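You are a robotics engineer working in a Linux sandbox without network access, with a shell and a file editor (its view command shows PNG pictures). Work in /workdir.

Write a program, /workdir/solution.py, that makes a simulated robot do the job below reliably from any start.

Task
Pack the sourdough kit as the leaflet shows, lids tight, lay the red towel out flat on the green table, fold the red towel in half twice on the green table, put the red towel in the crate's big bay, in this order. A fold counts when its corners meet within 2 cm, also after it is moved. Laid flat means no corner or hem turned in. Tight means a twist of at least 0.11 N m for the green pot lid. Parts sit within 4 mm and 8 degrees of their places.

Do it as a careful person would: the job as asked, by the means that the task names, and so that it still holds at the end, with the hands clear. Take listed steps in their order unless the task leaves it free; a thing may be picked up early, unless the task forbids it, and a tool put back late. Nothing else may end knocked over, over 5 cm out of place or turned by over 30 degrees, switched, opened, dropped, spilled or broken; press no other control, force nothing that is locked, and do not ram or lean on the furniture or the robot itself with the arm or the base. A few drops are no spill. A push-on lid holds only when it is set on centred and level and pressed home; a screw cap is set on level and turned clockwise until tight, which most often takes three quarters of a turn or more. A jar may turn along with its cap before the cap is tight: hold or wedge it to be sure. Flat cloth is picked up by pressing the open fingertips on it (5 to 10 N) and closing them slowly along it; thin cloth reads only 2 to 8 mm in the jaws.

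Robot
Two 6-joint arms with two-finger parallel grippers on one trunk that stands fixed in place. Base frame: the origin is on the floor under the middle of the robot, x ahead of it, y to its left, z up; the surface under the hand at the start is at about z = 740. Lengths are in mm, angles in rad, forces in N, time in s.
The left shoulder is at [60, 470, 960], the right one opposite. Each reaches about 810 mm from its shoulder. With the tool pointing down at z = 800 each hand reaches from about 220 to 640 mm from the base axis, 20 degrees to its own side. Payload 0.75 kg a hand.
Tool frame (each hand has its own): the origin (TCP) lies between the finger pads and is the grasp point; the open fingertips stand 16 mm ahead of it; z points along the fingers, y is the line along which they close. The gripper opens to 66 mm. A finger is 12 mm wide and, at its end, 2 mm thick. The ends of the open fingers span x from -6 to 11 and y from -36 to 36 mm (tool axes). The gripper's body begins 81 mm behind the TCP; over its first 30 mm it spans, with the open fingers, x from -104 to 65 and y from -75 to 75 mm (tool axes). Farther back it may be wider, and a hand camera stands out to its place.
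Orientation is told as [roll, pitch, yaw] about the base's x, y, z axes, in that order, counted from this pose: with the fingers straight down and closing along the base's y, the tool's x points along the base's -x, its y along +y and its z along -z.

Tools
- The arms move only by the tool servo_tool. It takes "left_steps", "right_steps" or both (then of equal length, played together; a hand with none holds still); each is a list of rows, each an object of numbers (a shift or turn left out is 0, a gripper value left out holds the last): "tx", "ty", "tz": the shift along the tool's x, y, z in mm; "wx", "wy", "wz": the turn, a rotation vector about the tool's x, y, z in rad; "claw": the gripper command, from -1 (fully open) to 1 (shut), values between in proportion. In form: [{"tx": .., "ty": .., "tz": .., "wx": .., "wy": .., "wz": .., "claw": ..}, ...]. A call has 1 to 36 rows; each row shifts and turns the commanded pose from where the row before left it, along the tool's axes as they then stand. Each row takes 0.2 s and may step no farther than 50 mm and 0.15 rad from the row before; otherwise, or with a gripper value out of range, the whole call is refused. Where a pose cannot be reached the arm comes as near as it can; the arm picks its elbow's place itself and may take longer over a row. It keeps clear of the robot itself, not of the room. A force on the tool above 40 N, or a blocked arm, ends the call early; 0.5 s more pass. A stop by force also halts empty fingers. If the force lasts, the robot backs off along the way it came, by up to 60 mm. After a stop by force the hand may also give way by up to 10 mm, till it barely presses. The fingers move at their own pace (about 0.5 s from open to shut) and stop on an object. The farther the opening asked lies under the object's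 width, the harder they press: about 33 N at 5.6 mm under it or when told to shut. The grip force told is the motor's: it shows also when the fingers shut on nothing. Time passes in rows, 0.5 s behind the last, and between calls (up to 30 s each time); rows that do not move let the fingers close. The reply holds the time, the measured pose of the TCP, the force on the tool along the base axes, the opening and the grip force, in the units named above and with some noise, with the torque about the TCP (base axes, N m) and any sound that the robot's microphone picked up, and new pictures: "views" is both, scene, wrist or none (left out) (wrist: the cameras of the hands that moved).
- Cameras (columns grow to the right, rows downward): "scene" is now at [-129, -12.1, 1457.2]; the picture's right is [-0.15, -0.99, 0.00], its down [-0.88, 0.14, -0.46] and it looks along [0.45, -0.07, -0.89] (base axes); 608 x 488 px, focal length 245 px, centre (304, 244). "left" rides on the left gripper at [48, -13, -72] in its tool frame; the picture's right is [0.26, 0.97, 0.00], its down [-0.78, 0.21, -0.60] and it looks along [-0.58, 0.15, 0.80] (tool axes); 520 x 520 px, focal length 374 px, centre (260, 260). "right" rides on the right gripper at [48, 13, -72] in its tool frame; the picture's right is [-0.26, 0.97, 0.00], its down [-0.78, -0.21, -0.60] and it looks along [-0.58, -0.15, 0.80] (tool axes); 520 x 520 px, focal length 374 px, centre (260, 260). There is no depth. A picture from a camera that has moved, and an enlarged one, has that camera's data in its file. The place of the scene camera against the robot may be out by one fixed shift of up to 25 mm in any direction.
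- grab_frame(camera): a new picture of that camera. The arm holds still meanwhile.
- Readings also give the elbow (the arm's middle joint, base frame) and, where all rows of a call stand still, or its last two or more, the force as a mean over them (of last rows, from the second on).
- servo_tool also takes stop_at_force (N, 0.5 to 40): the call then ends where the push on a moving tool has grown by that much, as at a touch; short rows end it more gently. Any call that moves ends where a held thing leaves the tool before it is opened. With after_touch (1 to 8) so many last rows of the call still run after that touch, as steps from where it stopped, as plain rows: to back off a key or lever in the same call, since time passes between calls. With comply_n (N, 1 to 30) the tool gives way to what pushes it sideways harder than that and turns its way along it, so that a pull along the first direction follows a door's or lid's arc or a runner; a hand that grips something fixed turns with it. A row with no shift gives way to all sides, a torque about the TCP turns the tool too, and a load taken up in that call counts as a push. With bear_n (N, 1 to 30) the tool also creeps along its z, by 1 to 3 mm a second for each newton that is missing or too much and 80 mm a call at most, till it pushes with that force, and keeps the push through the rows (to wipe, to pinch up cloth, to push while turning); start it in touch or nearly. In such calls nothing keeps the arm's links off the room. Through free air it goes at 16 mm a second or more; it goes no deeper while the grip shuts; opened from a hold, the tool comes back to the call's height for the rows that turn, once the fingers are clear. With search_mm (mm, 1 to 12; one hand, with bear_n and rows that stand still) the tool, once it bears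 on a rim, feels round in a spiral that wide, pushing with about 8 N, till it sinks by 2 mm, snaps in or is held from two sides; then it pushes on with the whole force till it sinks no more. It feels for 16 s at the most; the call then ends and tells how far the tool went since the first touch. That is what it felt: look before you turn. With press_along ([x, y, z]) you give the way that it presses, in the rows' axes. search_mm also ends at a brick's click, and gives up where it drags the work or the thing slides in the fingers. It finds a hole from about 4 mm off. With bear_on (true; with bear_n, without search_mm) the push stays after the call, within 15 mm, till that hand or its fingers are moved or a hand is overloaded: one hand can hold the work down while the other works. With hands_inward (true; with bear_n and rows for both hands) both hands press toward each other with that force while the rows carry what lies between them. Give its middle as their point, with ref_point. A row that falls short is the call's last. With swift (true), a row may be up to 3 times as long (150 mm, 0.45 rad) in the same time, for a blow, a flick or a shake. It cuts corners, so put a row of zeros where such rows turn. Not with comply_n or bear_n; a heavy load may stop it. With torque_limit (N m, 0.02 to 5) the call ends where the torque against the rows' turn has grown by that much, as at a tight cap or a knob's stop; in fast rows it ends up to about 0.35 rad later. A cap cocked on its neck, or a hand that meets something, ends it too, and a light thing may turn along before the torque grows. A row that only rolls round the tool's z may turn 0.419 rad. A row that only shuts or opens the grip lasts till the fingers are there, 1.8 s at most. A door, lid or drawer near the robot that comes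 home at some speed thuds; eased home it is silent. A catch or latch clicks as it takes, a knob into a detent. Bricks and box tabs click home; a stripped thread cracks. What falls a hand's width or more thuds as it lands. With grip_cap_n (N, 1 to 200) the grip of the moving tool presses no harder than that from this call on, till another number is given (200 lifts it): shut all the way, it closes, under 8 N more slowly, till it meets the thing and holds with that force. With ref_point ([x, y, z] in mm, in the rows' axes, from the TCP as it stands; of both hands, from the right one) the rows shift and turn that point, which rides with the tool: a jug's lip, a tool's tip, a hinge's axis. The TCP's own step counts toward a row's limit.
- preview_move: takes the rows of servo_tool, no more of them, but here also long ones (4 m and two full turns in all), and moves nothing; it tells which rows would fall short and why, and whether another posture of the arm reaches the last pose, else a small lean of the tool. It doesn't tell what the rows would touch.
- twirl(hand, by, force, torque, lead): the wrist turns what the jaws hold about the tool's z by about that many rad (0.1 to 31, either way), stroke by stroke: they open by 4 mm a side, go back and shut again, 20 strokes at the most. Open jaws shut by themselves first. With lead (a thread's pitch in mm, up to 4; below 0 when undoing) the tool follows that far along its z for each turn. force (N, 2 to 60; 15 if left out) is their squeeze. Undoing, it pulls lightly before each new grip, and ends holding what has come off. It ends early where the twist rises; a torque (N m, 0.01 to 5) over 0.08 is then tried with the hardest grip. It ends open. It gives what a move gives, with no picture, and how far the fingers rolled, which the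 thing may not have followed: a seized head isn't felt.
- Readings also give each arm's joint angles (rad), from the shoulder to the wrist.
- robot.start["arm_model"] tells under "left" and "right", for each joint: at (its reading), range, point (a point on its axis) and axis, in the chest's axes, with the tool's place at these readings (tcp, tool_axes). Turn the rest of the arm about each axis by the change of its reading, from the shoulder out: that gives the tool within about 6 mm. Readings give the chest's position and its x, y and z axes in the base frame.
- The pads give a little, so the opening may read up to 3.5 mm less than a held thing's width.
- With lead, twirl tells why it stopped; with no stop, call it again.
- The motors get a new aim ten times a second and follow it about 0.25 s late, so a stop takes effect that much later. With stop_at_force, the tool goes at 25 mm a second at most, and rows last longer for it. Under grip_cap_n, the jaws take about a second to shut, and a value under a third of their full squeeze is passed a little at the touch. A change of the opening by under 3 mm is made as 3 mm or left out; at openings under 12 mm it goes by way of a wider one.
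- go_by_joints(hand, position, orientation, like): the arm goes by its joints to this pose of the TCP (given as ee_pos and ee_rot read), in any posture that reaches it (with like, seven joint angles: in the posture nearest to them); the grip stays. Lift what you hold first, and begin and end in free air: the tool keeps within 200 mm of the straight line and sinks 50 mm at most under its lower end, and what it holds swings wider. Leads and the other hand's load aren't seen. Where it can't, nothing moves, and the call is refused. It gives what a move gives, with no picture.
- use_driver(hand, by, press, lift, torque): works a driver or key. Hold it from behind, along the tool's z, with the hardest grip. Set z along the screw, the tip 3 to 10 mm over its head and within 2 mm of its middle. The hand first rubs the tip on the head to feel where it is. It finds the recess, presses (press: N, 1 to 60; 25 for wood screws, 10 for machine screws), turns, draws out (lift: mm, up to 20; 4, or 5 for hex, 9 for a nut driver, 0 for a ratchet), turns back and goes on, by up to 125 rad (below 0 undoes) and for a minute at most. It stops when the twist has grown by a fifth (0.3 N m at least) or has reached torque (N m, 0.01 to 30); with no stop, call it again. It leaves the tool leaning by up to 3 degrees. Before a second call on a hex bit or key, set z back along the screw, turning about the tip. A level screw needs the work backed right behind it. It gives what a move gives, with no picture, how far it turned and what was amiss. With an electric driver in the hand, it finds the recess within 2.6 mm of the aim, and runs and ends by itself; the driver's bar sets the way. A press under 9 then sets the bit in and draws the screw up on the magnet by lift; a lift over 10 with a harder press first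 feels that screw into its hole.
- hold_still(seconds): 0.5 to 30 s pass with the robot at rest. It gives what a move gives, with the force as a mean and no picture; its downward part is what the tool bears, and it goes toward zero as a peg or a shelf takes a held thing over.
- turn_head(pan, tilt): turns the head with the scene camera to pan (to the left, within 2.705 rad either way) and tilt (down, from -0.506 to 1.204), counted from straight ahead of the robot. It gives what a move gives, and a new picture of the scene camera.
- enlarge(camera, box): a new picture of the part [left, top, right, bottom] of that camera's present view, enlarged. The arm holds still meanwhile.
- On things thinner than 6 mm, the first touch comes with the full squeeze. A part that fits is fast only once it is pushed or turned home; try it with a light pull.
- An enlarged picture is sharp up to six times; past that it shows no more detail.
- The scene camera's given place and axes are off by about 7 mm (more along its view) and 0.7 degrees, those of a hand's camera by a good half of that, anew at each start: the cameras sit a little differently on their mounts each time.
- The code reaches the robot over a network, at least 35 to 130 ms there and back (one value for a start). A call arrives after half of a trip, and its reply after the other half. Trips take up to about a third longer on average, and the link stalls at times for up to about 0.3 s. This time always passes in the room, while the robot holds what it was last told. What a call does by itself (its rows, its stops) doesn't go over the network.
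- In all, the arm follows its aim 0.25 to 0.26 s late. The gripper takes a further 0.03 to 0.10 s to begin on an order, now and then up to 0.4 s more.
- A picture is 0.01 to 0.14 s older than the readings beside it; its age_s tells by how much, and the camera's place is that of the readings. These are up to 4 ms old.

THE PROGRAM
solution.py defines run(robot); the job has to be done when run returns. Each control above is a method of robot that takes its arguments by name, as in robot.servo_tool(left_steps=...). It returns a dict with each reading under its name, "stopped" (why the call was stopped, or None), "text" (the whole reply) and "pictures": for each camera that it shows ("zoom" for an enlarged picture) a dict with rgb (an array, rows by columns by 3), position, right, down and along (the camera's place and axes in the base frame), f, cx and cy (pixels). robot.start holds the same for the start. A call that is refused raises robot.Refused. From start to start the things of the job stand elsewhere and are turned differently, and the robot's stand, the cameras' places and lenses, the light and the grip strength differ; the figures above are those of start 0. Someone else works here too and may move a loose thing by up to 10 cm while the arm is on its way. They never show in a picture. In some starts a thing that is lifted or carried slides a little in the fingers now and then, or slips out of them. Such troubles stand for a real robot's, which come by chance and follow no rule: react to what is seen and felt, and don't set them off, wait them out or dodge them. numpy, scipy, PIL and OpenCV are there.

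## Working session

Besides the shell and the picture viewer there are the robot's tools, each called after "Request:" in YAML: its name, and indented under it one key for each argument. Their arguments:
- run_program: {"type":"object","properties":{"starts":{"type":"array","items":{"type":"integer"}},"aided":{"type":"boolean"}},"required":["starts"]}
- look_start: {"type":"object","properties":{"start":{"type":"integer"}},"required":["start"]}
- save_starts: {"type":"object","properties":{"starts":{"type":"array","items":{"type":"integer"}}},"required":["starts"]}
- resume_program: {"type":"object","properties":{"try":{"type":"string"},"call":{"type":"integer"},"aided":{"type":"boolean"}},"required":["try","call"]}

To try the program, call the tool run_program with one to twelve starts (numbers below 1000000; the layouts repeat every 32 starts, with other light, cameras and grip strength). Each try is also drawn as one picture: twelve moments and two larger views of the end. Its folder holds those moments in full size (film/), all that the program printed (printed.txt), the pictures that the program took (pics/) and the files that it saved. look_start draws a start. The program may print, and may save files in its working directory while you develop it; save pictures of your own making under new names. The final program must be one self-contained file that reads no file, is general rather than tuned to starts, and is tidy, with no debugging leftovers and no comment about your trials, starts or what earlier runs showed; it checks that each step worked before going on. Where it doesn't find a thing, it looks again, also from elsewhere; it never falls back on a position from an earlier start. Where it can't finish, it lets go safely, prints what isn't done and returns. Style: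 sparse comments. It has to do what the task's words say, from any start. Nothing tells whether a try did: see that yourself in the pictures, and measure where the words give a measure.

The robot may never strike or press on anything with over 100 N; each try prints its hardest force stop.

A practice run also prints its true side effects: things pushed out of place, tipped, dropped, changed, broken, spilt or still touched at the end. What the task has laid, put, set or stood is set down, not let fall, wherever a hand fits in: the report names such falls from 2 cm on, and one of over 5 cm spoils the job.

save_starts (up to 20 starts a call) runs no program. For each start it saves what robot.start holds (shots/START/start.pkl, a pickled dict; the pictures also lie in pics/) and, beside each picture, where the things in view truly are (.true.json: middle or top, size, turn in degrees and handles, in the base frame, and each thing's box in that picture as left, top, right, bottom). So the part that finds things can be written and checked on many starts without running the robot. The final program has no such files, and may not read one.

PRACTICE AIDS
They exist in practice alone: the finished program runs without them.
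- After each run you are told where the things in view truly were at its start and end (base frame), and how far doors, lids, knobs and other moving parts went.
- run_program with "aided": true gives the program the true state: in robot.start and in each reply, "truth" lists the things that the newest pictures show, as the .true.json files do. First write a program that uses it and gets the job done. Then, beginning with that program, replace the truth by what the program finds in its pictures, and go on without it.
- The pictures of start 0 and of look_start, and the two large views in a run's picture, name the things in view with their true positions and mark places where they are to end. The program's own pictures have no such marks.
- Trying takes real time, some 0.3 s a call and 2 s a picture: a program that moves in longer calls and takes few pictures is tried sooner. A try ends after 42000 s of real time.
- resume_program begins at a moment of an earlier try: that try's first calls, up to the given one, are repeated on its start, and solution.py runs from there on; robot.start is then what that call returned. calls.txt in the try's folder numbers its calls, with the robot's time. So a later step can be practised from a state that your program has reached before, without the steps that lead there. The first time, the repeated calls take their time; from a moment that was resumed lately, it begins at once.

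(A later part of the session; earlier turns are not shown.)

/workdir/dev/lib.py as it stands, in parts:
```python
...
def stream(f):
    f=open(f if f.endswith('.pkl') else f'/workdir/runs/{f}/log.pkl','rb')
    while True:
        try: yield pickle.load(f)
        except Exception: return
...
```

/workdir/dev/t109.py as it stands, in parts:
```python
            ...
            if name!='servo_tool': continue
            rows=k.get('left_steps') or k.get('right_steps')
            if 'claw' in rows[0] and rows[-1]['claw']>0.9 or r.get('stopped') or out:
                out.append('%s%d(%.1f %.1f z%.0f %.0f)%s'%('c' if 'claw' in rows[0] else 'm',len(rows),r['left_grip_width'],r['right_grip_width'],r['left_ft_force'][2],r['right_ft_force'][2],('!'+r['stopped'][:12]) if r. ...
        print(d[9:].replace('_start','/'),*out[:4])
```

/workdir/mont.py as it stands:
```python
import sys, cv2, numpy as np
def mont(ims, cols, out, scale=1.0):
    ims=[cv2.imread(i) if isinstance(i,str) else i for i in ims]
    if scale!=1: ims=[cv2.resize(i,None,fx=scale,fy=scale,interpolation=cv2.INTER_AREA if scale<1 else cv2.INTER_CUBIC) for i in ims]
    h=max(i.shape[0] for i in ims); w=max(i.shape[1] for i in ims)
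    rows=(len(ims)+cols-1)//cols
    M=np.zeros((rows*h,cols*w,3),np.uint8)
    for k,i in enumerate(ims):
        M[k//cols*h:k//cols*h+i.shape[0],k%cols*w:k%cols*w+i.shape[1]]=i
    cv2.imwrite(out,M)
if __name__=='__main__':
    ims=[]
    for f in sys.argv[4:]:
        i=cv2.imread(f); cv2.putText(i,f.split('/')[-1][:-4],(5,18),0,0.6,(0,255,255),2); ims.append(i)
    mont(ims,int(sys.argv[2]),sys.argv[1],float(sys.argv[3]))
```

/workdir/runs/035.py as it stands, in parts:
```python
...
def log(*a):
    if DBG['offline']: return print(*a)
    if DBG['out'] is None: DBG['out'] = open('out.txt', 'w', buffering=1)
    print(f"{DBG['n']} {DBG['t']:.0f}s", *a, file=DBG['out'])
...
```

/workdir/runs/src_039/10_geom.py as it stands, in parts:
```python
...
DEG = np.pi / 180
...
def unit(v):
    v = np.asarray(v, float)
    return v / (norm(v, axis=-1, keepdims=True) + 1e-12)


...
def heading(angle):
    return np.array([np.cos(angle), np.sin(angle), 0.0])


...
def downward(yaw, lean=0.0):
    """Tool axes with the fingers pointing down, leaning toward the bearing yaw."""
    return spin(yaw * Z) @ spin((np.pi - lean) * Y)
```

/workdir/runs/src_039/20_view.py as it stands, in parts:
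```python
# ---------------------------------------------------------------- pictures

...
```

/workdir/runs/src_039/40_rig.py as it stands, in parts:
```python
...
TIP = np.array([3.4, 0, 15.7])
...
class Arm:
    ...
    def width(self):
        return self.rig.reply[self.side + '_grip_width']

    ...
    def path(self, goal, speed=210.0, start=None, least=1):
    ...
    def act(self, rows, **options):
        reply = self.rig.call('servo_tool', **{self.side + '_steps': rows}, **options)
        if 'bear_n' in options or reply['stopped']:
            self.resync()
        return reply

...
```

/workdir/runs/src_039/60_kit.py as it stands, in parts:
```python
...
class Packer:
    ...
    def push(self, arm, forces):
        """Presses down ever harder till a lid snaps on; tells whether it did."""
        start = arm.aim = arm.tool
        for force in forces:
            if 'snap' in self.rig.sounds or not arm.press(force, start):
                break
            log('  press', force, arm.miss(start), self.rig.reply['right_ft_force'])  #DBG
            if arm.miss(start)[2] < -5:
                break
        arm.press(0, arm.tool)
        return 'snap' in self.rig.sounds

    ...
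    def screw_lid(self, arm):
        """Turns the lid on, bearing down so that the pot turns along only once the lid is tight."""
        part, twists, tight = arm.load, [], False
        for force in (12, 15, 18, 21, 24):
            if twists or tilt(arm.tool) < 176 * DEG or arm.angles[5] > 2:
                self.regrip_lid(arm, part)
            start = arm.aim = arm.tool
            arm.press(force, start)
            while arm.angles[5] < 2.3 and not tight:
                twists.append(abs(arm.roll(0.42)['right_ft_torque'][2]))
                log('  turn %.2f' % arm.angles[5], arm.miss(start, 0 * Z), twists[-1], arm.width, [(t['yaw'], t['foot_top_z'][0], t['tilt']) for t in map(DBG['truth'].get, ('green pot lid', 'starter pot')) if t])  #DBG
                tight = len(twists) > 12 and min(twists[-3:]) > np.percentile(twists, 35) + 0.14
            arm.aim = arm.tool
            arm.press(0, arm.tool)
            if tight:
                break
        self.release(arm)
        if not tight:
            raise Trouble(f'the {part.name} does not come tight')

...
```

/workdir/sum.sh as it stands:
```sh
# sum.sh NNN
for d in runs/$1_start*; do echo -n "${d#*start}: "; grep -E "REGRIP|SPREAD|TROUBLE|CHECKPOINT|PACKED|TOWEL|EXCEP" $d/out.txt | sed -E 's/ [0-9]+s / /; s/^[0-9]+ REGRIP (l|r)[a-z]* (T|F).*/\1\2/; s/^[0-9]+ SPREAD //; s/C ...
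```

Request:
run_program:
  starts: [2,3,5,6,7,8,9,12,15,16,17,18]
  aided: true

```text
start 2: the program ran to its end; ended at 1315 s after 803 calls; force stops 1, the hardest at 43 N; side effects: sk starter on the floor; sk flour on the floor; sk flour lid on the floor; sk seed on the floor; sk seed lid on the floor; sk salt on the floor; picture: runs/039_start2/film.png
truly, at the start (base frame, mm): sourdough kit crate middle [601.0, -340.0, 758.0], turned -119.0 degrees; starter pot middle [514.0, 232.0, 771.0], turned 154.0 degrees; flour pot middle [348.0, 358.0, 768.0], turned -118.0 degrees; seed pot middle [606.0, 85.0, 765.0], turned -117.0 degrees; salt pot middle [610.0, 405.0, 762.0], turned -74.0 degrees; round flour brush middle [424.0, 236.0, 768.0], turned 0.0 degrees; small bowl scraper middle [533.0, 440.0, 776.0], turned -112.0 degrees; green pot lid middle [604.0, 278.0, 747.0], turned 161.0 degrees; yellow pot lid middle [488.0, 95.0, 747.0], turned -158.0 degrees; purple pot lid middle [507.0, 334.0, 747.0], turned -180.0 degrees; blue pot lid middle [320.0, 178.0, 747.0], turned -120.0 degrees; red towel middle [410.0, -37.0, 758.0], its own corners [[470.0, 22.0, 741.0], [540.0, -83.0, 752.0], [350.0, -58.0, 741.0], [351.0, 77.0, 741.0]], 29% lying open; green table top [600.0, -20.0, 740.0], turned -90.0 degrees; crate's big bay top [656.0, -370.0, 745.0], turned -119.0 degrees; scraper rest middle [533.0, 440.0, 749.0], turned -112.0 degrees
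truly, at the end (base frame, mm): sourdough kit crate middle [464.0, -419.0, 758.0], turned -9.0 degrees; starter pot middle [342.0, 652.0, 31.0], turned -142.0 degrees; flour pot middle [322.0, 600.0, 28.0], turned -4.0 degrees; salt pot middle [433.0, 394.0, 19.0], turned 17.0 degrees; round flour brush middle [84.0, 528.0, 19.0], turned -49.0 degrees; small bowl scraper middle [373.0, 730.0, 2.0], turned -177.0 degrees; green pot lid middle [591.0, 351.0, 747.0], turned 164.0 degrees; yellow pot lid middle [419.0, 759.0, 11.0], turned -5.0 degrees; purple pot lid middle [452.0, 728.0, 15.0], turned 36.0 degrees; blue pot lid middle [369.0, 725.0, 11.0], turned 60.0 degrees; red towel middle [395.0, 53.0, 745.0], its own corners [[494.0, 136.0, 741.0], [464.0, 144.0, 741.0], [485.0, 144.0, 743.0], [494.0, 129.0, 743.0]], 26% lying open; green table top [600.0, -20.0, 740.0], turned -90.0 degrees

start 3: the program ran to its end; ended at 1224 s after 714 calls; force stops 0; side effects: sk rest tipped; sk starter on the floor; sk starter lid on the floor; sk flour on the floor; sk flour lid on the floor; sk seed on the floor; picture: runs/039_start3/film.png
truly, at the start (base frame, mm): sourdough kit crate middle [553.0, -454.0, 758.0], turned -15.0 degrees; starter pot middle [492.0, 58.0, 771.0], turned -172.0 degrees; flour pot middle [417.0, 151.0, 768.0], turned -70.0 degrees; seed pot middle [634.0, 300.0, 765.0], turned -140.0 degrees; salt pot middle [343.0, 327.0, 762.0], turned -47.0 degrees; round flour brush middle [576.0, 410.0, 768.0], turned -9.0 degrees; small bowl scraper middle [324.0, 230.0, 776.0], turned -57.0 degrees; green pot lid middle [390.0, 41.0, 747.0], turned -91.0 degrees; yellow pot lid middle [670.0, -132.0, 747.0], turned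 71.0 degrees; purple pot lid middle [652.0, 188.0, 747.0], turned -23.0 degrees; blue pot lid middle [312.0, 136.0, 747.0], turned 120.0 degrees; red towel middle [430.0, -118.0, 759.0], its own corners [[481.0, -69.0, 741.0], [550.0, -166.0, 741.0], [351.0, -127.0, 741.0], [335.0, -5.0, 751.0]], 27% lying open; green table top [600.0, -120.0, 740.0], turned -90.0 degrees; crate's big bay top [569.0, -394.0, 745.0], turned -15.0 degrees; scraper rest middle [324.0, 230.0, 749.0], turned -57.0 degrees
truly, at the end (base frame, mm): sourdough kit crate middle [535.0, -469.0, 758.0], turned -8.0 degrees; starter pot middle [-202.0, 346.0, 31.0], turned -29.0 degrees; flour pot middle [327.0, 547.0, 28.0], turned -1.0 degrees; seed pot middle [185.0, 704.0, 21.0], turned 128.0 degrees; salt pot middle [340.0, 643.0, 19.0], turned 130.0 degrees; round flour brush middle [376.0, 759.0, 19.0], turned -39.0 degrees; small bowl scraper middle [716.0, 684.0, 30.0], turned 17.0 degrees; green pot lid middle [368.0, 1728.0, 27.0], turned 131.0 degrees; purple pot lid middle [373.0, 568.0, 8.0], turned -115.0 degrees; blue pot lid middle [724.0, 812.0, 7.0], turned -157.0 degrees; red towel middle [463.0, 128.0, 891.0], its own corners [[528.0, 136.0, 800.0], [520.0, 132.0, 799.0], [545.0, 188.0, 801.0], [542.0, 157.0, 805.0]], 6% lying open; green table top [600.0, -120.0, 740.0], turned -90.0 degrees; crate's big bay top [544.0, -407.0, 745.0], turned -8.0 degrees; sourdough kit leaflet middle [830.0, 215.0, 873.0], turned -91.0 degrees

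start 5: the program ran to its end; ended at 1164 s after 734 calls; force stops 0; side effects: sk starter lid on the floor; sk flour on the floor; sk flour lid on the floor; sk seed on the floor; sk seed lid on the floor; sk salt on the floor; picture: runs/039_start5/film.png
truly, at the start (base frame, mm): sourdough kit crate middle [478.0, -492.0, 758.0], turned -89.0 degrees; starter pot middle [485.0, 62.0, 771.0], turned 122.0 degrees; flour pot middle [667.0, -205.0, 768.0], turned 166.0 degrees; seed pot middle [453.0, -22.0, 765.0], turned 79.0 degrees; salt pot middle [280.0, 84.0, 762.0], turned -31.0 degrees; round flour brush middle [544.0, 327.0, 768.0], turned -80.0 degrees; small bowl scraper middle [353.0, 211.0, 776.0], turned -56.0 degrees; green pot lid middle [266.0, 176.0, 747.0], turned 6.0 degrees; yellow pot lid middle [447.0, 311.0, 747.0], turned 174.0 degrees; purple pot lid middle [353.0, 354.0, 747.0], turned -138.0 degrees; blue pot lid middle [382.0, 122.0, 747.0], turned -69.0 degrees; red towel middle [356.0, -183.0, 758.0], its own corners [[409.0, -142.0, 741.0], [472.0, -243.0, 754.0], [276.0, -189.0, 741.0], [297.0, -80.0, 741.0]], 25% lying open; green table top [550.0, -170.0, 740.0], turned -90.0 degrees; crate's big bay top [540.0, -491.0, 745.0], turned -89.0 degrees; scraper rest middle [353.0, 211.0, 749.0], turned -56.0 degrees; sourdough kit leaflet middle [736.0, 170.0, 873.0], turned -82.0 degrees
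truly, at the end (base frame, mm):

start 6: the program ran to its end; ended at 1093 s after 643 calls; force stops 0; side effects: sk starter lid on the floor; sk flour on the floor; sk flour lid on the floor; sk seed lid on the floor; sk salt on the floor; sk salt lid on the floor; picture: runs/039_start6/film.png
truly, at the start (base frame, mm): sourdough kit crate middle [605.0, -438.0, 758.0], turned -94.0 degrees; starter pot middle [589.0, 24.0, 771.0], turned 26.0 degrees; flour pot middle [647.0, 241.0, 768.0], turned 140.0 degrees; seed pot middle [354.0, 149.0, 765.0], turned -134.0 degrees; salt pot middle [629.0, -165.0, 762.0], turned 86.0 degrees; round flour brush middle [582.0, 107.0, 768.0], turned -3.0 degrees; small bowl scraper middle [394.0, 300.0, 776.0], turned -69.0 degrees; green pot lid middle [635.0, 358.0, 747.0], turned 20.0 degrees; yellow pot lid middle [507.0, 366.0, 747.0], turned 88.0 degrees; purple pot lid middle [353.0, 400.0, 747.0], turned 120.0 degrees; blue pot lid middle [487.0, 67.0, 747.0], turned 38.0 degrees; red towel middle [413.0, -109.0, 756.0], its own corners [[455.0, -69.0, 741.0], [544.0, -143.0, 752.0], [350.0, -121.0, 741.0], [319.0, -6.0, 741.0]], 28% lying open; green table top [600.0, -120.0, 740.0], turned -90.0 degrees; crate's big bay top [667.0, -442.0, 745.0], turned -94.0 degrees
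truly, at the end (base frame, mm): sourdough kit crate middle [515.0, -453.0, 758.0], turned -7.0 degrees; starter pot middle [623.0, 31.0, 771.0], turned 10.0 degrees; flour pot middle [74.0, 476.0, 28.0], turned 172.0 degrees; seed pot middle [316.0, 230.0, 765.0], turned -127.0 degrees; round flour brush middle [-37.0, 457.0, 19.0], turned 111.0 degrees; small bowl scraper middle [438.0, 228.0, 742.0], turned -99.0 degrees; green pot lid middle [388.0, 594.0, 7.0], turned 169.0 degrees; yellow pot lid middle [421.0, 567.0, 16.0], turned 66.0 degrees; purple pot lid middle [412.0, 511.0, 7.0], turned 129.0 degrees; blue pot lid middle [357.0, 547.0, 7.0], turned 113.0 degrees; red towel middle [527.0, 59.0, 749.0], its own corners [[566.0, -145.0, 743.0], [317.0, -7.0, 750.0], [594.0, 57.0, 741.0], [588.0, 178.0, 761.0]], 49% lying open; green table top [600.0, -120.0, 740.0], turned -90.0 degrees; crate's big bay top [522.0, -392.0, 745.0], turned -7.0 degrees; sourdough kit leaflet middle [815.0, 209.0, 873.0], turned -89.0 degrees

start 7: the program ran to its end; ended at 1223 s after 704 calls; force stops 0; side effects: sk rest tipped; sk starter on the floor; sk starter lid on the floor; sk flour on the floor; sk flour lid on the floor; sk seed on the floor; picture: runs/039_start7/film.png
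truly, at the start (base frame, mm): sourdough kit crate middle [543.0, -442.0, 758.0], turned 74.0 degrees; starter pot middle [582.0, 95.0, 771.0], turned -18.0 degrees; flour pot middle [350.0, 84.0, 768.0], turned -68.0 degrees; seed pot middle [590.0, 296.0, 765.0], turned 46.0 degrees; salt pot middle [501.0, 41.0, 762.0], turned -109.0 degrees; round flour brush middle [386.0, 282.0, 768.0], turned -98.0 degrees; small bowl scraper middle [456.0, 287.0, 776.0], turned -89.0 degrees; green pot lid middle [338.0, 368.0, 747.0], turned 7.0 degrees; yellow pot lid middle [611.0, -72.0, 747.0], turned -1.0 degrees; purple pot lid middle [294.0, 275.0, 747.0], turned 21.0 degrees; blue pot lid middle [436.0, 71.0, 747.0], turned -172.0 degrees; red towel middle [341.0, -98.0, 757.0], its own corners [[397.0, -60.0, 741.0], [464.0, -151.0, 750.0], [270.0, -110.0, 741.0], [280.0, 28.0, 742.0]], 30% lying open; green table top [550.0, -70.0, 740.0], turned -90.0 degrees; crate's big bay top [483.0, -425.0, 745.0], turned 74.0 degrees; scraper rest middle [456.0, 287.0, 749.0], turned -89.0 degrees
truly, at the end (base frame, mm):

start 8: the program ran to its end; ended at 1170 s after 713 calls; force stops 0; side effects: sk starter on the floor; sk starter lid on the floor; sk flour on the floor; sk flour lid on the floor; sk seed on the floor; sk seed lid on the floor; picture: runs/039_start8/film.png
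truly, at the start (base frame, mm): sourdough kit crate middle [599.0, -342.0, 758.0], turned 177.0 degrees; starter pot middle [485.0, 340.0, 771.0], turned -82.0 degrees; flour pot middle [532.0, -10.0, 768.0], turned -88.0 degrees; seed pot middle [508.0, 231.0, 765.0], turned -36.0 degrees; salt pot middle [465.0, 74.0, 762.0], turned -63.0 degrees; round flour brush middle [553.0, 134.0, 768.0], turned -136.0 degrees; small bowl scraper middle [402.0, 276.0, 776.0], turned -67.0 degrees; green pot lid middle [271.0, 423.0, 747.0], turned 40.0 degrees; yellow pot lid middle [298.0, 165.0, 747.0], turned -15.0 degrees; purple pot lid middle [571.0, 352.0, 747.0], turned -26.0 degrees; blue pot lid middle [501.0, 445.0, 747.0], turned 120.0 degrees; red towel middle [380.0, -68.0, 759.0], its own corners [[431.0, -19.0, 741.0], [500.0, -116.0, 741.0], [301.0, -77.0, 741.0], [285.0, 45.0, 751.0]], 27% lying open; green table top [550.0, -70.0, 740.0], turned -90.0 degrees; crate's big bay top [596.0, -403.0, 745.0], turned 177.0 degrees; scraper rest middle [402.0, 276.0, 749.0], turned -67.0 degrees
truly, at the end (base frame, mm):

start 9: the program ran to its end; ended at 1155 s after 695 calls; force stops 0; side effects: sk starter lid on the floor; sk flour on the floor; sk flour lid on the floor; sk seed on the floor; sk seed lid on the floor; sk salt on the floor; picture: runs/039_start9/film.png
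truly, at the start (base frame, mm): sourdough kit crate middle [528.0, -401.0, 758.0], turned 94.0 degrees; starter pot middle [554.0, 55.0, 771.0], turned 168.0 degrees; flour pot middle [326.0, 391.0, 768.0], turned -178.0 degrees; seed pot middle [339.0, 188.0, 765.0], turned -93.0 degrees; salt pot middle [389.0, 66.0, 762.0], turned -116.0 degrees; round flour brush middle [642.0, 268.0, 768.0], turned 125.0 degrees; small bowl scraper middle [410.0, 321.0, 776.0], turned -72.0 degrees; green pot lid middle [281.0, 308.0, 747.0], turned -74.0 degrees; yellow pot lid middle [651.0, -135.0, 747.0], turned 50.0 degrees; purple pot lid middle [544.0, 215.0, 747.0], turned -141.0 degrees; blue pot lid middle [427.0, -11.0, 747.0], turned 90.0 degrees; red towel middle [430.0, -118.0, 759.0], its own corners [[481.0, -69.0, 741.0], [550.0, -166.0, 741.0], [351.0, -127.0, 741.0], [335.0, -5.0, 751.0]], 27% lying open; green table top [600.0, -120.0, 740.0], turned -90.0 degrees; crate's big bay top [466.0, -406.0, 745.0], turned 94.0 degrees; scraper rest middle [410.0, 321.0, 749.0], turned -72.0 degrees
truly, at the end (base frame, mm):

start 12: the program ran to its end; ended at 1223 s after 746 calls; force stops 0; side effects: sk starter on the floor; sk starter lid on the floor; sk flour on the floor; sk flour lid on the floor; sk seed on the floor; sk seed lid on the floor; picture: runs/039_start12/film.png
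truly, at the start (base frame, mm): sourdough kit crate middle [555.0, -440.0, 758.0], turned -128.0 degrees; starter pot middle [574.0, 159.0, 771.0], turned 53.0 degrees; flour pot middle [304.0, 194.0, 768.0], turned 16.0 degrees; seed pot middle [608.0, -154.0, 765.0], turned 57.0 degrees; salt pot middle [319.0, 86.0, 762.0], turned -25.0 degrees; round flour brush middle [492.0, -13.0, 768.0], turned 56.0 degrees; small bowl scraper middle [551.0, 275.0, 776.0], turned -101.0 degrees; green pot lid middle [657.0, 264.0, 747.0], turned 146.0 degrees; yellow pot lid middle [604.0, 394.0, 747.0], turned -170.0 degrees; purple pot lid middle [405.0, 38.0, 747.0], turned -60.0 degrees; blue pot lid middle [492.0, 187.0, 747.0], turned 136.0 degrees; red towel middle [430.0, -118.0, 759.0], its own corners [[481.0, -69.0, 741.0], [550.0, -166.0, 741.0], [351.0, -127.0, 741.0], [335.0, -5.0, 751.0]], 27% lying open; green table top [600.0, -120.0, 740.0], turned -90.0 degrees; crate's big bay top [604.0, -478.0, 745.0], turned -128.0 degrees; scraper rest middle [551.0, 275.0, 749.0], turned -101.0 degrees
truly, at the end (base frame, mm): sourdough kit crate middle [461.0, -421.0, 758.0], turned -5.0 degrees; starter pot middle [-179.0, 404.0, 26.0], turned 108.0 degrees; flour pot middle [634.0, -89.0, 24.0], turned -96.0 degrees; salt pot middle [322.0, 579.0, 22.0], turned 52.0 degrees; small bowl scraper middle [821.0, 781.0, 2.0], turned -169.0 degrees; green pot lid middle [362.0, 610.0, 7.0], turned 119.0 degrees; yellow pot lid middle [426.0, 642.0, 7.0], turned 131.0 degrees; purple pot lid middle [1685.0, -2679.0, 22.0], turned -45.0 degrees; blue pot lid middle [363.0, 520.0, 8.0], turned -96.0 degrees; red towel middle [386.0, 50.0, 745.0], its own corners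 [[489.0, 129.0, 744.0], [478.0, 133.0, 746.0], [469.0, 142.0, 743.0], [479.0, 128.0, 741.0]], 27% lying open; green table top [600.0, -120.0, 740.0], turned -90.0 degrees; crate's big bay top [466.0, -359.0, 745.0], turned -5.0 degrees

start 15: the program ran to its end; ended at 1103 s after 658 calls; force stops 0; side effects: sk starter on the floor; sk starter lid on the floor; sk flour on the floor; sk flour lid on the floor; sk seed on the floor; sk seed lid on the floor; picture: runs/039_start15/film.png
truly, at the start (base frame, mm): sourdough kit crate middle [576.0, -568.0, 758.0], turned 106.0 degrees; starter pot middle [321.0, 129.0, 771.0], turned -33.0 degrees; flour pot middle [365.0, -48.0, 768.0], turned 156.0 degrees; seed pot middle [621.0, 119.0, 765.0], turned -23.0 degrees; salt pot middle [392.0, 35.0, 762.0], turned 79.0 degrees; round flour brush middle [624.0, 12.0, 768.0], turned -46.0 degrees; small bowl scraper middle [455.0, 130.0, 776.0], turned -101.0 degrees; green pot lid middle [349.0, 302.0, 747.0], turned 32.0 degrees; yellow pot lid middle [436.0, 274.0, 747.0], turned 78.0 degrees; purple pot lid middle [527.0, -11.0, 747.0], turned 130.0 degrees; blue pot lid middle [649.0, -114.0, 747.0], turned 165.0 degrees; red towel middle [420.0, -238.0, 757.0], its own corners [[467.0, -209.0, 741.0], [547.0, -256.0, 746.0], [344.0, -270.0, 741.0], [321.0, -144.0, 741.0]], 28% lying open; green table top [600.0, -220.0, 740.0], turned -90.0 degrees; crate's big bay top [516.0, -585.0, 745.0], turned 106.0 degrees
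truly, at the end (base frame, mm): sourdough kit crate middle [547.0, -499.0, 758.0], turned 25.0 degrees; starter pot middle [349.0, 458.0, 31.0], turned 4.0 degrees; flour pot middle [-117.0, 472.0, 24.0], turned 88.0 degrees; seed pot middle [333.0, 709.0, 21.0], turned -128.0 degrees; salt pot middle [-65.0, 507.0, 19.0], turned 88.0 degrees; round flour brush middle [29.0, 259.0, 19.0], turned -52.0 degrees; small bowl scraper middle [420.0, 458.0, 30.0], turned 172.0 degrees; green pot lid middle [61.0, 394.0, 8.0], turned 129.0 degrees; purple pot lid middle [-1346.0, -432.0, 8.0], turned -24.0 degrees; red towel middle [312.0, 16.0, 1041.0], its own corners [[381.0, 204.0, 884.0], [306.0, 160.0, 1143.0], [287.0, -149.0, 1167.0], [326.0, -171.0, 872.0]], 23% lying open; green table top [600.0, -220.0, 740.0], turned -90.0 degrees; crate's big bay top [521.0, -442.0, 745.0], turned 25.0 degrees

start 16: the program ran to its end; ended at 1324 s after 759 calls; force stops 0; side effects: sk rest tipped; sk starter on the floor; sk starter lid on the floor; sk flour on the floor; sk flour lid on the floor; sk seed on the floor; picture: runs/039_start16/film.png
truly, at the start (base frame, mm): sourdough kit crate middle [492.0, -316.0, 758.0], turned 167.0 degrees; starter pot middle [674.0, 67.0, 771.0], turned 15.0 degrees; flour pot middle [460.0, 335.0, 768.0], turned -122.0 degrees; seed pot middle [535.0, 458.0, 765.0], turned 25.0 degrees; salt pot middle [411.0, 197.0, 762.0], turned 152.0 degrees; round flour brush middle [636.0, 571.0, 768.0], turned -101.0 degrees; small bowl scraper middle [368.0, 425.0, 776.0], turned -100.0 degrees; green pot lid middle [584.0, 378.0, 747.0], turned 9.0 degrees; yellow pot lid middle [517.0, 250.0, 747.0],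 turned -109.0 degrees; purple pot lid middle [450.0, 548.0, 747.0], turned 72.0 degrees; blue pot lid middle [350.0, 284.0, 747.0], turned -85.0 degrees; red towel middle [480.0, 32.0, 759.0], its own corners [[531.0, 81.0, 741.0], [600.0, -16.0, 741.0], [401.0, 23.0, 741.0], [385.0, 145.0, 751.0]], 27% lying open; green table top [650.0, 30.0, 740.0], turned -90.0 degrees; crate's big bay top [478.0, -376.0, 745.0], turned 167.0 degrees; scraper rest middle [368.0, 425.0, 749.0], turned -100.0 degrees
truly, at the end (base frame, mm): sourdough kit crate middle [543.0, -411.0, 758.0], turned 4.0 degrees; flour pot middle [319.0, 704.0, 28.0], turned -62.0 degrees; seed pot middle [259.0, 615.0, 21.0], turned 140.0 degrees; round flour brush middle [636.0, 571.0, 768.0], turned -101.0 degrees; small bowl scraper middle [789.0, 1126.0, 30.0], turned -138.0 degrees; green pot lid middle [-1328.0, -1850.0, 27.0], turned 85.0 degrees; yellow pot lid middle [230.0, 920.0, 25.0], turned -136.0 degrees; purple pot lid middle [450.0, 548.0, 747.0], turned 72.0 degrees; blue pot lid middle [590.0, 900.0, 8.0], turned 75.0 degrees; red towel middle [409.0, 35.0, 746.0], its own corners [[508.0, 114.0, 746.0], [489.0, 115.0, 741.0], [505.0, 98.0, 745.0], [498.0, 89.0, 745.0]], 25% lying open; green table top [650.0, 30.0, 740.0], turned -90.0 degrees; crate's big bay top [539.0, -350.0, 745.0], turned 4.0 degrees

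start 17: the program ran to its end; ended at 1185 s after 675 calls; force stops 0; side effects: sk rest tipped; sk starter on the floor; sk starter lid on the floor; sk flour on the floor; sk flour lid on the floor; sk seed on the floor; picture: runs/039_start17/film.png
truly, at the start (base frame, mm): sourdough kit crate middle [538.0, -290.0, 758.0], turned -88.0 degrees; starter pot middle [318.0, 254.0, 771.0], turned 114.0 degrees; flour pot middle [637.0, 368.0, 768.0], turned 13.0 degrees; seed pot middle [595.0, 39.0, 765.0], turned 173.0 degrees; salt pot middle [571.0, 286.0, 762.0], turned 51.0 degrees; round flour brush middle [351.0, 125.0, 768.0], turned -95.0 degrees; small bowl scraper middle [474.0, 306.0, 776.0], turned -65.0 degrees; green pot lid middle [402.0, 438.0, 747.0], turned 161.0 degrees; yellow pot lid middle [607.0, 142.0, 747.0], turned -109.0 degrees; purple pot lid middle [499.0, 463.0, 747.0], turned -120.0 degrees; blue pot lid middle [499.0, 392.0, 747.0], turned -79.0 degrees; red towel middle [430.0, -18.0, 759.0], its own corners [[481.0, 31.0, 741.0], [550.0, -66.0, 741.0], [351.0, -27.0, 741.0], [335.0, 95.0, 751.0]], 27% lying open; green table top [600.0, -20.0, 740.0], turned -90.0 degrees; crate's big bay top [600.0, -288.0, 745.0], turned -88.0 degrees; scraper rest middle [474.0, 306.0, 749.0], turned -65.0 degrees
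truly, at the end (base frame, mm): sourdough kit crate middle [495.0, -429.0, 758.0], turned -6.0 degrees; starter pot middle [344.0, 663.0, 31.0], turned -165.0 degrees; flour pot middle [-498.0, 475.0, 24.0], turned -179.0 degrees; salt pot middle [239.0, 633.0, 19.0], turned 131.0 degrees; small bowl scraper middle [252.0, 536.0, 2.0], turned 39.0 degrees; purple pot lid middle [315.0, 713.0, 8.0], turned 91.0 degrees; blue pot lid middle [281.0, 678.0, 17.0], turned -142.0 degrees; red towel middle [574.0, 31.0, 755.0], its own corners [[572.0, 218.0, 753.0], [617.0, 183.0, 753.0], [544.0, -141.0, 741.0], [543.0, -76.0, 762.0]], 22% lying open; crate's big bay top [501.0, -367.0, 745.0], turned -6.0 degrees

start 18: the program ran to its end; ended at 1321 s after 789 calls; force stops 1, the hardest at 40 N; side effects: sk rest tipped; sk starter on the floor; sk starter lid on the floor; sk flour on the floor; sk flour lid on the floor; sk seed on the floor; picture: runs/039_start18/film.png
truly, at the start (base frame, mm): sourdough kit crate middle [505.0, -374.0, 758.0], turned 69.0 degrees; starter pot middle [562.0, 239.0, 771.0], turned -140.0 degrees; flour pot middle [671.0, 363.0, 768.0], turned 161.0 degrees; seed pot middle [418.0, 473.0, 765.0], turned -110.0 degrees; salt pot middle [450.0, 190.0, 762.0], turned 73.0 degrees; round flour brush middle [615.0, 434.0, 768.0], turned 104.0 degrees; small bowl scraper middle [485.0, 344.0, 776.0], turned -111.0 degrees; green pot lid middle [320.0, 168.0, 747.0], turned -124.0 degrees; yellow pot lid middle [650.0, 258.0, 747.0], turned 89.0 degrees; purple pot lid middle [326.0, 504.0, 747.0], turned 31.0 degrees; blue pot lid middle [404.0, 301.0, 747.0], turned 178.0 degrees; red towel middle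 [430.0, -18.0, 759.0], its own corners [[481.0, 31.0, 741.0], [550.0, -66.0, 741.0], [351.0, -27.0, 741.0], [335.0, 95.0, 751.0]], 27% lying open; green table top [600.0, -20.0, 740.0], turned -90.0 degrees; crate's big bay top [447.0, -352.0, 745.0], turned 69.0 degrees; scraper rest middle [485.0, 344.0, 749.0], turned -111.0 degrees
truly, at the end (base frame, mm): sourdough kit crate middle [460.0, -440.0, 758.0], turned 29.0 degrees; flour pot middle [74.0, 478.0, 24.0], turned 124.0 degrees; seed pot middle [87.0, 926.0, 21.0], turned -100.0 degrees; salt pot middle [148.0, 507.0, 19.0], turned 143.0 degrees; round flour brush middle [-1366.0, 1314.0, 19.0], turned -65.0 degrees; small bowl scraper middle [348.0, 773.0, 2.0], turned -55.0 degrees; green pot lid middle [276.0, 713.0, 8.0], turned -81.0 degrees; yellow pot lid middle [272.0, 653.0, 8.0], turned 81.0 degrees; purple pot lid middle [428.0, 593.0, 7.0], turned -78.0 degrees; blue pot lid middle [339.0, 749.0, 12.0], turned 169.0 degrees; red towel middle [225.0, 22.0, 995.0], its own corners [[224.0, -134.0, 799.0], [242.0, 171.0, 852.0], [237.0, 124.0, 1137.0], [236.0, -92.0, 1117.0]], 9% lying open; crate's big bay top [430.0, -386.0, 745.0], turned 29.0 degrees
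```

```bash
cd /workdir && for s in 2 3 5 6 7 8 9 12 15 16 17 18; do echo "== $s"; grep -h "GAP\|TROUBLE\|CHECKPOINT aside\|CHECKPOINT flat\|TOWEL\|Error" runs/039_start$s/out.txt | sed 's/CHECKPOINT //; s/TOWEL TROUBLE the/TT/; s/ [0-9]*s / /' | cut -c1-70 | tr '\n' '|'; echo; done
```

```text
== 2
202 aside|312 flat|346 GAP1 38 6 True [396 170 396 173] 8|377 GAP2 38 54 False 13 [204 208] 30 0.272|377 TT second fold is uneven|386 aside|508 flat|520 TT towel slipped out of the fingers|530 aside|707 flat|741 GAP1 38 14 False [396 164 403 174] 11|772 GAP2 38 35 True 13 [178 217] 10 0.252|780 GAP2 38 35 True 15 [177 215] 10 0.248|787 TROUBLE the fingers miss the folded towel|798 GAP2 38 34 True 15 [179 211] 11 0.248|
== 3
117 aside|312 flat|346 GAP1 44 10 True [399 171 392 173] 4|372 GAP2 44 30 True 13 [185 216] 11 0.257|380 GAP2 44 30 True 15 [183 215] 11 0.253|387 TROUBLE the fingers miss the folded towel|398 GAP2 44 30 True 15 [186 214] 11 0.255|405 TROUBLE the fingers miss the folded towel|416 GAP2 44 28 True 15 [187 214] 13 0.256|423 TROUBLE the fingers miss the folded towel|434 GAP2 44 30 True 15 [190 210] 16 0.253|441 TROUBLE the fingers miss the folded towel|452 GAP2 44 31 True 15 [191 211] 18 0.254|468 TT towel does not lie folded in the bay|495 aside|636 flat|670 GAP1 38 26 True [399 169 392 174] 8|
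== 5
156 aside|175 TROUBLE the towel cannot be reached|188 TROUBLE the towel cannot be reached|
== 6
157 aside|
== 7
137 aside|247 flat|281 GAP1 44 138 True [394 170 394 172] 10|314 GAP2 44 257 False 13 [189 205] 14 0.255|314 TT second fold is uneven|323 aside|431 flat|465 GAP1 38 138 True [394 168 392 176] 6|491 GAP2 38 257 True 13 [184 219] 13 0.258|491 TT second fold is uneven|500 aside|619 flat|653 GAP1 44 138 True [397 168 387 177] 14|679 GAP2 44 257 True 13 [178 203] 6 0.247|679 TT second fold is uneven|688 aside|
== 8
195 aside|305 flat|339 GAP1 38 123 True [397 173 386 173] 7|366 GAP2 38 269 False 13 [180 219] 8 0.259|366 TT second fold is uneven|375 aside|
== 9
136 aside|244 flat|278 GAP1 44 123 True [399 170 391 174] 6|304 GAP2 44 269 False 13 [181 220] 10 0.259|304 TT second fold is uneven|333 aside|505 flat|539 GAP1 38 123 True [394 178 399 173] 10|600 GAP2 38 269 False 13 [206 215] 35 0.273|600 TT second fold is uneven|609 aside|
== 12
191 aside|393 flat|427 GAP1 38 23 True [397 170 396 170] 7|455 GAP2 38 36 True 13 [180 217] 9 0.258|463 GAP2 38 36 True 15 [179 215] 9 0.254|470 TROUBLE the fingers miss the folded towel|481 GAP2 38 36 True 15 [183 210] 16 0.252|488 TROUBLE the fingers miss the folded towel|499 GAP2 38 36 True 15 [183 212] 17 0.253|523 GAP2 38 34 True 30 [204 208] 13 0.286|523 TOWEL True real 4145|553 aside|572 TROUBLE the towel cannot be reached|686 flat|720 GAP1 44 10 True [394 167 394 177] 8|
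== 15
169 aside|401 TROUBLE the towel cannot be reached|
== 16
225 aside|272 TROUBLE the fingers miss the towel|379 flat|413 GAP1 38 6 True [395 175 393 170] 6|475 GAP2 38 68 False 13 [200 215] 35 0.276|475 TT second fold is uneven|484 aside|664 flat|698 GAP1 44 9 False [396 162 398 171] 8|736 GAP2 44 30 False 13 [194 198] 9 0.249|736 TT second fold is uneven|745 aside|
== 17
157 aside|563 flat|597 GAP1 44 38 False [391 167 406 185] 20|597 TT first fold is uneven|606 aside|
== 18
136 aside|235 flat|269 GAP1 38 19 True [397 175 388 172] 6|300 GAP2 38 25 True 13 [178 215] 7 0.251|308 GAP2 38 25 True 15 [177 213] 7 0.247|315 TROUBLE the fingers miss the folded towel|326 GAP2 38 24 True 15 [176 214] 7 0.245|333 TROUBLE the fingers miss the folded towel|344 GAP2 38 24 True 15 [176 214] 9 0.245|367 GAP2 38 18 True 30 [185 200] 10 0.250|367 TOWEL True real 2753|419 aside|640 flat|674 GAP1 44 46 False [396 178 406 175] 13|674 TT first fold is uneven|683 aside|
```

```bash
cd /workdir/dev && export OMP_NUM_THREADS=1; python3 t106.py 039 | cut -c1-170; cat t95.py; python3 t95.py 031 035 037 038 039 | cut -c1-200; grep -h -B2 "miss the folded\|CLOTH towed" ../runs/039_start*/out.txt | grep "pinch\|raised" | cut -c1-120
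```

```text
39/12 441 s [-208 -195  189  191] t [ 7 11 16 22] miss 1 2 hang [201 186 204 195] 3.3/3.3 STOP
39/12 734 s [-197 -199  195  189] t [12 21 12 16] miss 0 -0 hang [197 195 199 188] 2.8/4.2 STOP
39/16 460 s [-202 -203  190  187] t [14 19 13 17] miss 0 0 hang [182 161 215 192] 2.0/2.2 2.2/5.9 2.0/5.9 2.0/3.1 3.1/3.1 STOP
39/16 722 s [-204 -198  190  197] t [14 18 17 20] miss 1 1 hang [196 195 189 185] 2.8/2.2 2.8/2.5 2.8/3.1 STOP
39/18 286 s [-197 -196  194  190] t [14 16  1 20] miss 1 3 hang [203 200 200 195] 2.9/2.7 2.9/5.9 
39/2 363 s [-200 -199  193  193] t [13 19 12 15] miss 1 -2 hang [199 189 159 179] 2.6/3.8 3.5/3.8 
39/2 758 s [-206 -197  198  188] t [ 7 17 19 11] miss -1 -2 hang [198 193 192 196] 2.9/2.6 2.9/3.5 
39/3 358 s [-199 -194  195  191] t [17 18 19  9] miss 2 1 hang [201 196 198 198] 3.2/2.9 
# fold 2: corners (ordered bottom outer, bottom inner, top inner, top outer) hung / laid / end / bay
from lib import *
import re,ast
for d in sorted(sum([glob.glob('../runs/%s_start*'%a) for a in sys.argv[1:]],[])):
    O=open(d+'/out.txt').read().splitlines(); g=next((np.array(re.search(r'\[(.*)\]',l)[1].split(),float) for l in O if ' gauge ' in l),0*Z)
    cl=lambda l:np.array(ast.literal_eval(re.search(r'\[\[.*\]\]',l)[0]))
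    for i,l in enumerate(O):
        if ' flung ' not in l: continue
        a=max(j for j in range(i) if 'CHECKPOINT fold1' in O[j] or j==0)
        P=[(j,re.search(r'pinch (\w+) \[(.*?)\]',O[j])) for j in range(a,i) if ' pinch ' in O[j]]
        try:
            A=cl([x for x in O[a:P[0][0]] if 'CLOTH' in x][-1])+g; H=cl([x for x in O[a:i] if 'CLOTH hung' in x][-1]); nxt=[x for x in O[i:i+14] if 'CLOTH' in x]; E=cl(nxt[1])
        except Exception: continue
        p={m[1]:np.array(m[2].split(),float) for j,m in P}; u=unit(p['left']-p['right']); w=np.cross(u,Z); s=(A-p['left'])@w
        near=sorted(np.flatnonzero(s<0),key=lambda k:A[k,2]); far=sorted(np.flatnonzero(s>0),key=lambda k:A[k,2])
        if len(near)!=2: continue
        near=sorted(near,key=lambda k:H[k,0]); far=[{0:3,3:0,1:2,2:1}[k] for k in near[::-1]]; o=near+far
        W=' '.join('/'.join(re.findall(r"', ([\d.]+)\)",x)) for x in O[a:i] if ' raised ' in x)
        gp=lambda C:int(max(norm(a-b) for a in C for b in C)); B=[x for x in O[i:i+45] if 'CLOTH towed' in x]
        print(d[9:].replace('_start','/'),l.split()[0],'pre',np.int32(np.abs(s[o])).tolist(),'hung',(H[o,2].min()-H[o,2]).tolist(),'end x',(E[o,0]-E[o,0].max()).tolist(),'y',(E[o,1]-E[o,1].max()).tolist(),'gap',gp(E),gp(cl(B[0])) if B else '-','rej'*any('second fold' in x for x in O[i:i+16]),'|',W)
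35/0 378 pre [199, 199, 192, 188] hung [-6, -4, 0, -9] end x [-17, -6, 0, -5] y [0, -13, -1, -2] gap 17 12  | 
35/0 379 pre [199, 199, 192, 188] hung [-6, -4, 0, -9] end x [-17, -6, 0, -5] y [0, -13, -1, -2] gap 17 12  | 
35/2 343 pre [196, 198, 195, 191] hung [-4, 0, 0, -12] end x [-19, -5, 0, -9] y [0, -11, -14, -6] gap 25 13  | 
35/2 344 pre [196, 198, 195, 191] hung [-4, 0, 0, -12] end x [-19, -5, 0, -9] y [0, -11, -14, -6] gap 25 13  | 
35/2 350 pre [196, 198, 195, 191] hung [-4, 0, -2, -16] end x [-19, -7, 0, -10] y [0, -8, -13, -4] gap 24 13  | 
35/2 351 pre [196, 198, 195, 191] hung [-4, 0, -2, -16] end x [-19, -7, 0, -10] y [0, -8, -13, -4] gap 24 13  | 
35/4 374 pre [189, 193, 197, 198] hung [-5, 0, -3, -13] end x [-15, 0, -1, -3] y [0, -7, -6, -3] gap 16 7  | 
35/4 375 pre [189, 193, 197, 198] hung [-5, 0, -3, -13] end x [-15, 0, -1, -3] y [0, -7, -6, -3] gap 16 7  | 
35/7 432 pre [206, 197, 190, 176] hung [-40, -30, 0, -23] end x [-1, 0, -30, -16] y [-13, -16, 0, -19] gap 34 -  | 
35/7 433 pre [206, 197, 190, 176] hung [-40, -30, 0, -23] end x [-1, 0, -30, -16] y [-13, -16, 0, -19] gap 34 -  | 
35/7 439 pre [206, 197, 190, 176] hung [-42, -31, 0, -20] end x [0, 0, -26, -13] y [-13, -14, 0, -20] gap 29 -  | 
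35/7 440 pre [206, 197, 190, 176] hung [-42, -31, 0, -20] end x [0, 0, -26, -13] y [-13, -14, 0, -20] gap 29 -  | 
37/64 1032 pre [203, 209, 184, 184] hung [-6, 0, -5, -11] end x [-14, -1, 0, 0] y [0, -9, -4, -3] gap 16 13  | 3.8/5.3
37/65 1221 pre [191, 190, 205, 200] hung [-5, -5, 0, -18] end x [-18, -6, 0, -13] y [0, -12, -10, -3] gap 21 9  | 3.4/3.6
37/68 1406 pre [197, 199, 193, 189] hung [-2, 0, 0, -5] end x [-20, -8, 0, -3] y [0, -17, -2, -8] gap 20 13  | 4.5/3.5
37/74 1009 pre [206, 207, 185, 185] hung [-15, 0, -4, -9] end x [-70, -4, 0, -55] y [0, -112, -107, -21] gap 130 - rej | 2.2/3.8 2.7/3.8 2.4/3.8 3.0/5.7
37/78 945 pre [209, 202, 188, 184] hung [-4, 0, 0, -19] end x [-10, -2, 0, -15] y [-4, -9, -4, 0] gap 16 36  | 4.2/3.0
37/79 1086 pre [208, 219, 170, 179] hung [-23, 0, -21, -11] end x [-31, 0, -20, 0] y [-3, -14, 0, -13] gap 33 22  | 2.2/0.0 2.9/2.5 9.5/2.9 2.2/2.4 3.8/2.0 3.8/3.1
37/79 1385 pre [199, 202, 189, 190] hung [-25, 0, -2, -7] end x [-36, -6, -10, 0] y [0, -25, -41, -60] gap 70 - rej | 2.1/2.0 2.7/0.0 2.2/0.0 4.1/2.8 3.9/5.5
37/83 900 pre [190, 197, 190, 196] hung [-21, 0, -29, -21] end x [-27, 0, -28, -13] y [-16, -42, 0, -21] gap 50 - rej | 2.3/1.9 4.2/3.0
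38/70 894 pre [196, 199, 197, 194] hung [-19, 0, 0, -5] end x [-39, -6, 0, -3] y [0, -27, -27, -21] gap 47 - rej | 2.8/3.9 4.5/3.9
38/73 940 pre [212, 201, 185, 183] hung [0, -23, -32, 0] end x [-59, -17, -25, 0] y [-154, -38, 0, -187] gap 189 - rej | 6.3/3.4
38/86 1091 pre [184, 197, 182, 197] hung [-26, 0, -40, -21] end x [-34, 0, -35, -17] y [0, -22, -7, -18] gap 40 - rej | 2.9/4.7 3.2/4.7
38/89 905 pre [194, 195, 191, 195] hung [-1, -2, 0, -7] end x [-16, -6, 0, -1] y [0, -14, -15, -9] gap 22 10  | 3.8/2.9 3.8/3.4
38/92 908 pre [205, 198, 187, 182] hung [-1, 0, 0, -11] end x [-12, -1, 0, -11] y [-4, -11, -10, 0] gap 16 -  | 3.4/5.8
39/12 445 pre [189, 202, 195, 198] hung [-21, 0, -3, -8] end x [-30, 0, 0, -10] y [-2, -20, -22, 0] gap 36 34  | 3.3/3.3
39/16 465 pre [206, 205, 187, 185] hung [-45, -32, 0, -23] end x [-53, -36, 0, -23] y [0, -15, -43, -22] gap 68 - rej | 2.0/2.2 2.2/5.9 2.0/5.9 2.0/3.1 3.1/3.1
39/16 726 pre [201, 207, 187, 194] hung [-5, 0, -6, -5] end x [-22, 0, -5, -3] y [0, -4, -24, -23] gap 30 - rej | 2.8/2.2 2.8/2.5 2.8/3.1
39/18 290 pre [197, 198, 193, 189] hung [-7, 0, -1, -12] end x [-22, -3, 0, -3] y [0, -11, -12, -5] gap 25 19  | 2.9/2.7 2.9/5.9
39/2 367 pre [196, 198, 195, 195] hung [-8, 0, -35, -14] end x [-24, -2, -31, 0] y [-16, -45, 0, -26] gap 53 - rej | 2.6/3.8 3.5/3.8
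39/2 762 pre [194, 203, 190, 200] hung [-10, 0, -4, -8] end x [-32, 0, 0, -8] y [-1, -7, -14, 0] gap 34 -  | 2.9/2.6 2.9/3.5
39/3 362 pre [174, 179, 211, 215] hung [-9, 0, -4, -4] end x [-27, -3, 0, -10] y [-8, -21, -20, 0] gap 29 62  | 3.2/2.9
469 786s pinch right [311.2  40.6 742. ] lean 3 [-7.4  5.2 -0.1] 2.5 50.0 9
470 787s   raised [('right', 2.3)]
487 807s pinch right [321.2  40.1 742. ] lean 3 [-9.2  6.3 -0.2] 2.5 50.0 9
488 808s   raised [('right', 2.3)]
506 831s   raised [('right', 3.0)]
314 555s pinch right [310.2  50.1 742. ] lean 3 [-11.8   2.6  -1.3] 4.6 50.0 9
315 556s   raised [('right', 1.8)]
332 576s pinch right [317.2  55.3 742. ] lean 3 [-9.5  3.4 -1.2] 5.1 50.0 9
333 578s   raised [('right', 1.9)]
351 599s   raised [('right', 3.0)]
786 1296s pinch right [313.1  45.6 742. ] lean 3 [-10.5   4.5  -1.6] 4.1 50.0 9
787 1298s   raised [('right', 2.3)]
386 683s pinch right [307.2  43.7 742. ] lean 3 [-8.9  3.1 -0.7] 5.0 50.0 9
387 684s   raised [('right', 1.8)]
404 704s pinch right [315.1  46.3 742. ] lean 3 [-8.1  3.4 -0.8] 2.2 50.0 9
405 705s   raised [('right', 1.8)]
422 725s pinch right [325.9  47.6 742. ] lean 3 [-6.7  5.4 -0.2] 2.9 50.0 9
423 726s   raised [('right', 2.9)]
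440 746s pinch right [332.6  50.3 742. ] lean 3 [-6.4  2.6 -0.5] 6.5 50.0 9
441 748s   raised [('right', 2.9)]
459 768s   raised [('right', 3.2)]
```

```bash
cd /workdir/dev && export OMP_NUM_THREADS=1; cat > t110.py <<'E'
# fold-2 first closing: bearing balance against result
from lib import *
from scipy.spatial.transform import Rotation
txt=set(); R=[]
for d in sorted(sum([glob.glob('../runs/%s_start*'%a) for a in sys.argv[1:]],[])):
    if not os.path.exists(d+'/out.txt'): continue
    O=open(d+'/out.txt').read().splitlines(); st=[int(l.split()[0]) for l in O if 'CHECKPOINT fold1' in l]
    if not st: continue
    S=[None]+[(a,b,{k:v for k,v in c.items() if k not in('pictures','truth')},e) for a,b,c,e in stream(d+'/log.pkl')]
    for n0 in st:
        for n in range(n0,min(n0+16,len(S)-4)):
            name,k,r,t=S[n]
            if name!='servo_tool': continue
            rows=k.get('left_steps') or k.get('right_steps')
            if 'claw' in rows[0] and rows[-1]['claw']>0.9:
                b,a=S[n-1][2],S[n-2][2]; out=[]
                m=next(j for j in range(n+1,n+8) if S[j][2]['left_ft_force'][2]<0 and not S[j][2]['stopped'])
                for s in('left','right'):
                    Rm=Rotation.from_euler('xyz',b[s+'_ee_rot']).as_matrix()@downward(0); y=Rm[:,1]*np.sign(Rm[:,1]@heading(-65*DEG)); ax=unit(np.cross(y,Z))
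                    F=np.array(b[s+'_ft_force']); M=np.array(b[s+'_ft_torque'])-np.cross(Rm@TIP,F)
                    out.append('%s Fz%.0f Fy%+.0f M%+.2f tilt%+.1f w%.1f'%(s[0],F[2],F@y,M@ax,y[2]/DEG,S[m][2][s+'_grip_width']))
                if r['stopped']: txt.add(r['stopped'])
                print('%-6s'%d[9:].replace('_start','/'),*out,(r['stopped'] or '')[8:50],sep='  '); break
print(list(txt)[:3])
E
python3 t110.py 035 037 038 039
```

```text
35/0    l Fz20 Fy-7 M+111.72 tilt+2.2 w4.0  r Fz20 Fy+5 M-72.40 tilt-0.0 w3.6  
35/2    l Fz20 Fy+1 M-13.26 tilt+1.2 w3.5  r Fz21 Fy+1 M-9.03 tilt+4.6 w3.5  
35/3    l Fz18 Fy+3 M-56.07 tilt+0.9 w3.2  r Fz20 Fy+2 M-22.31 tilt+2.6 w3.2  
35/4    l Fz19 Fy-8 M+124.09 tilt+3.3 w4.0  r Fz19 Fy+6 M-95.37 tilt+2.9 w3.4  
35/6    l Fz20 Fy-3 M+45.52 tilt+1.0 w2.8  r Fz21 Fy+5 M-71.16 tilt-1.0 w3.6  
35/7    l Fz22 Fy-7 M+119.42 tilt+1.2 w3.6  r Fz21 Fy+7 M-99.91 tilt-1.2 w2.6  Traceback (most recent call last):
  File "/workdir/dev/t110.py", line 17, in <module>
    m=next(j for j in range(n+1,n+8) if S[j][2]['left_ft_force'][2]<0 and not S[j][2]['stopped'])
StopIteration
```

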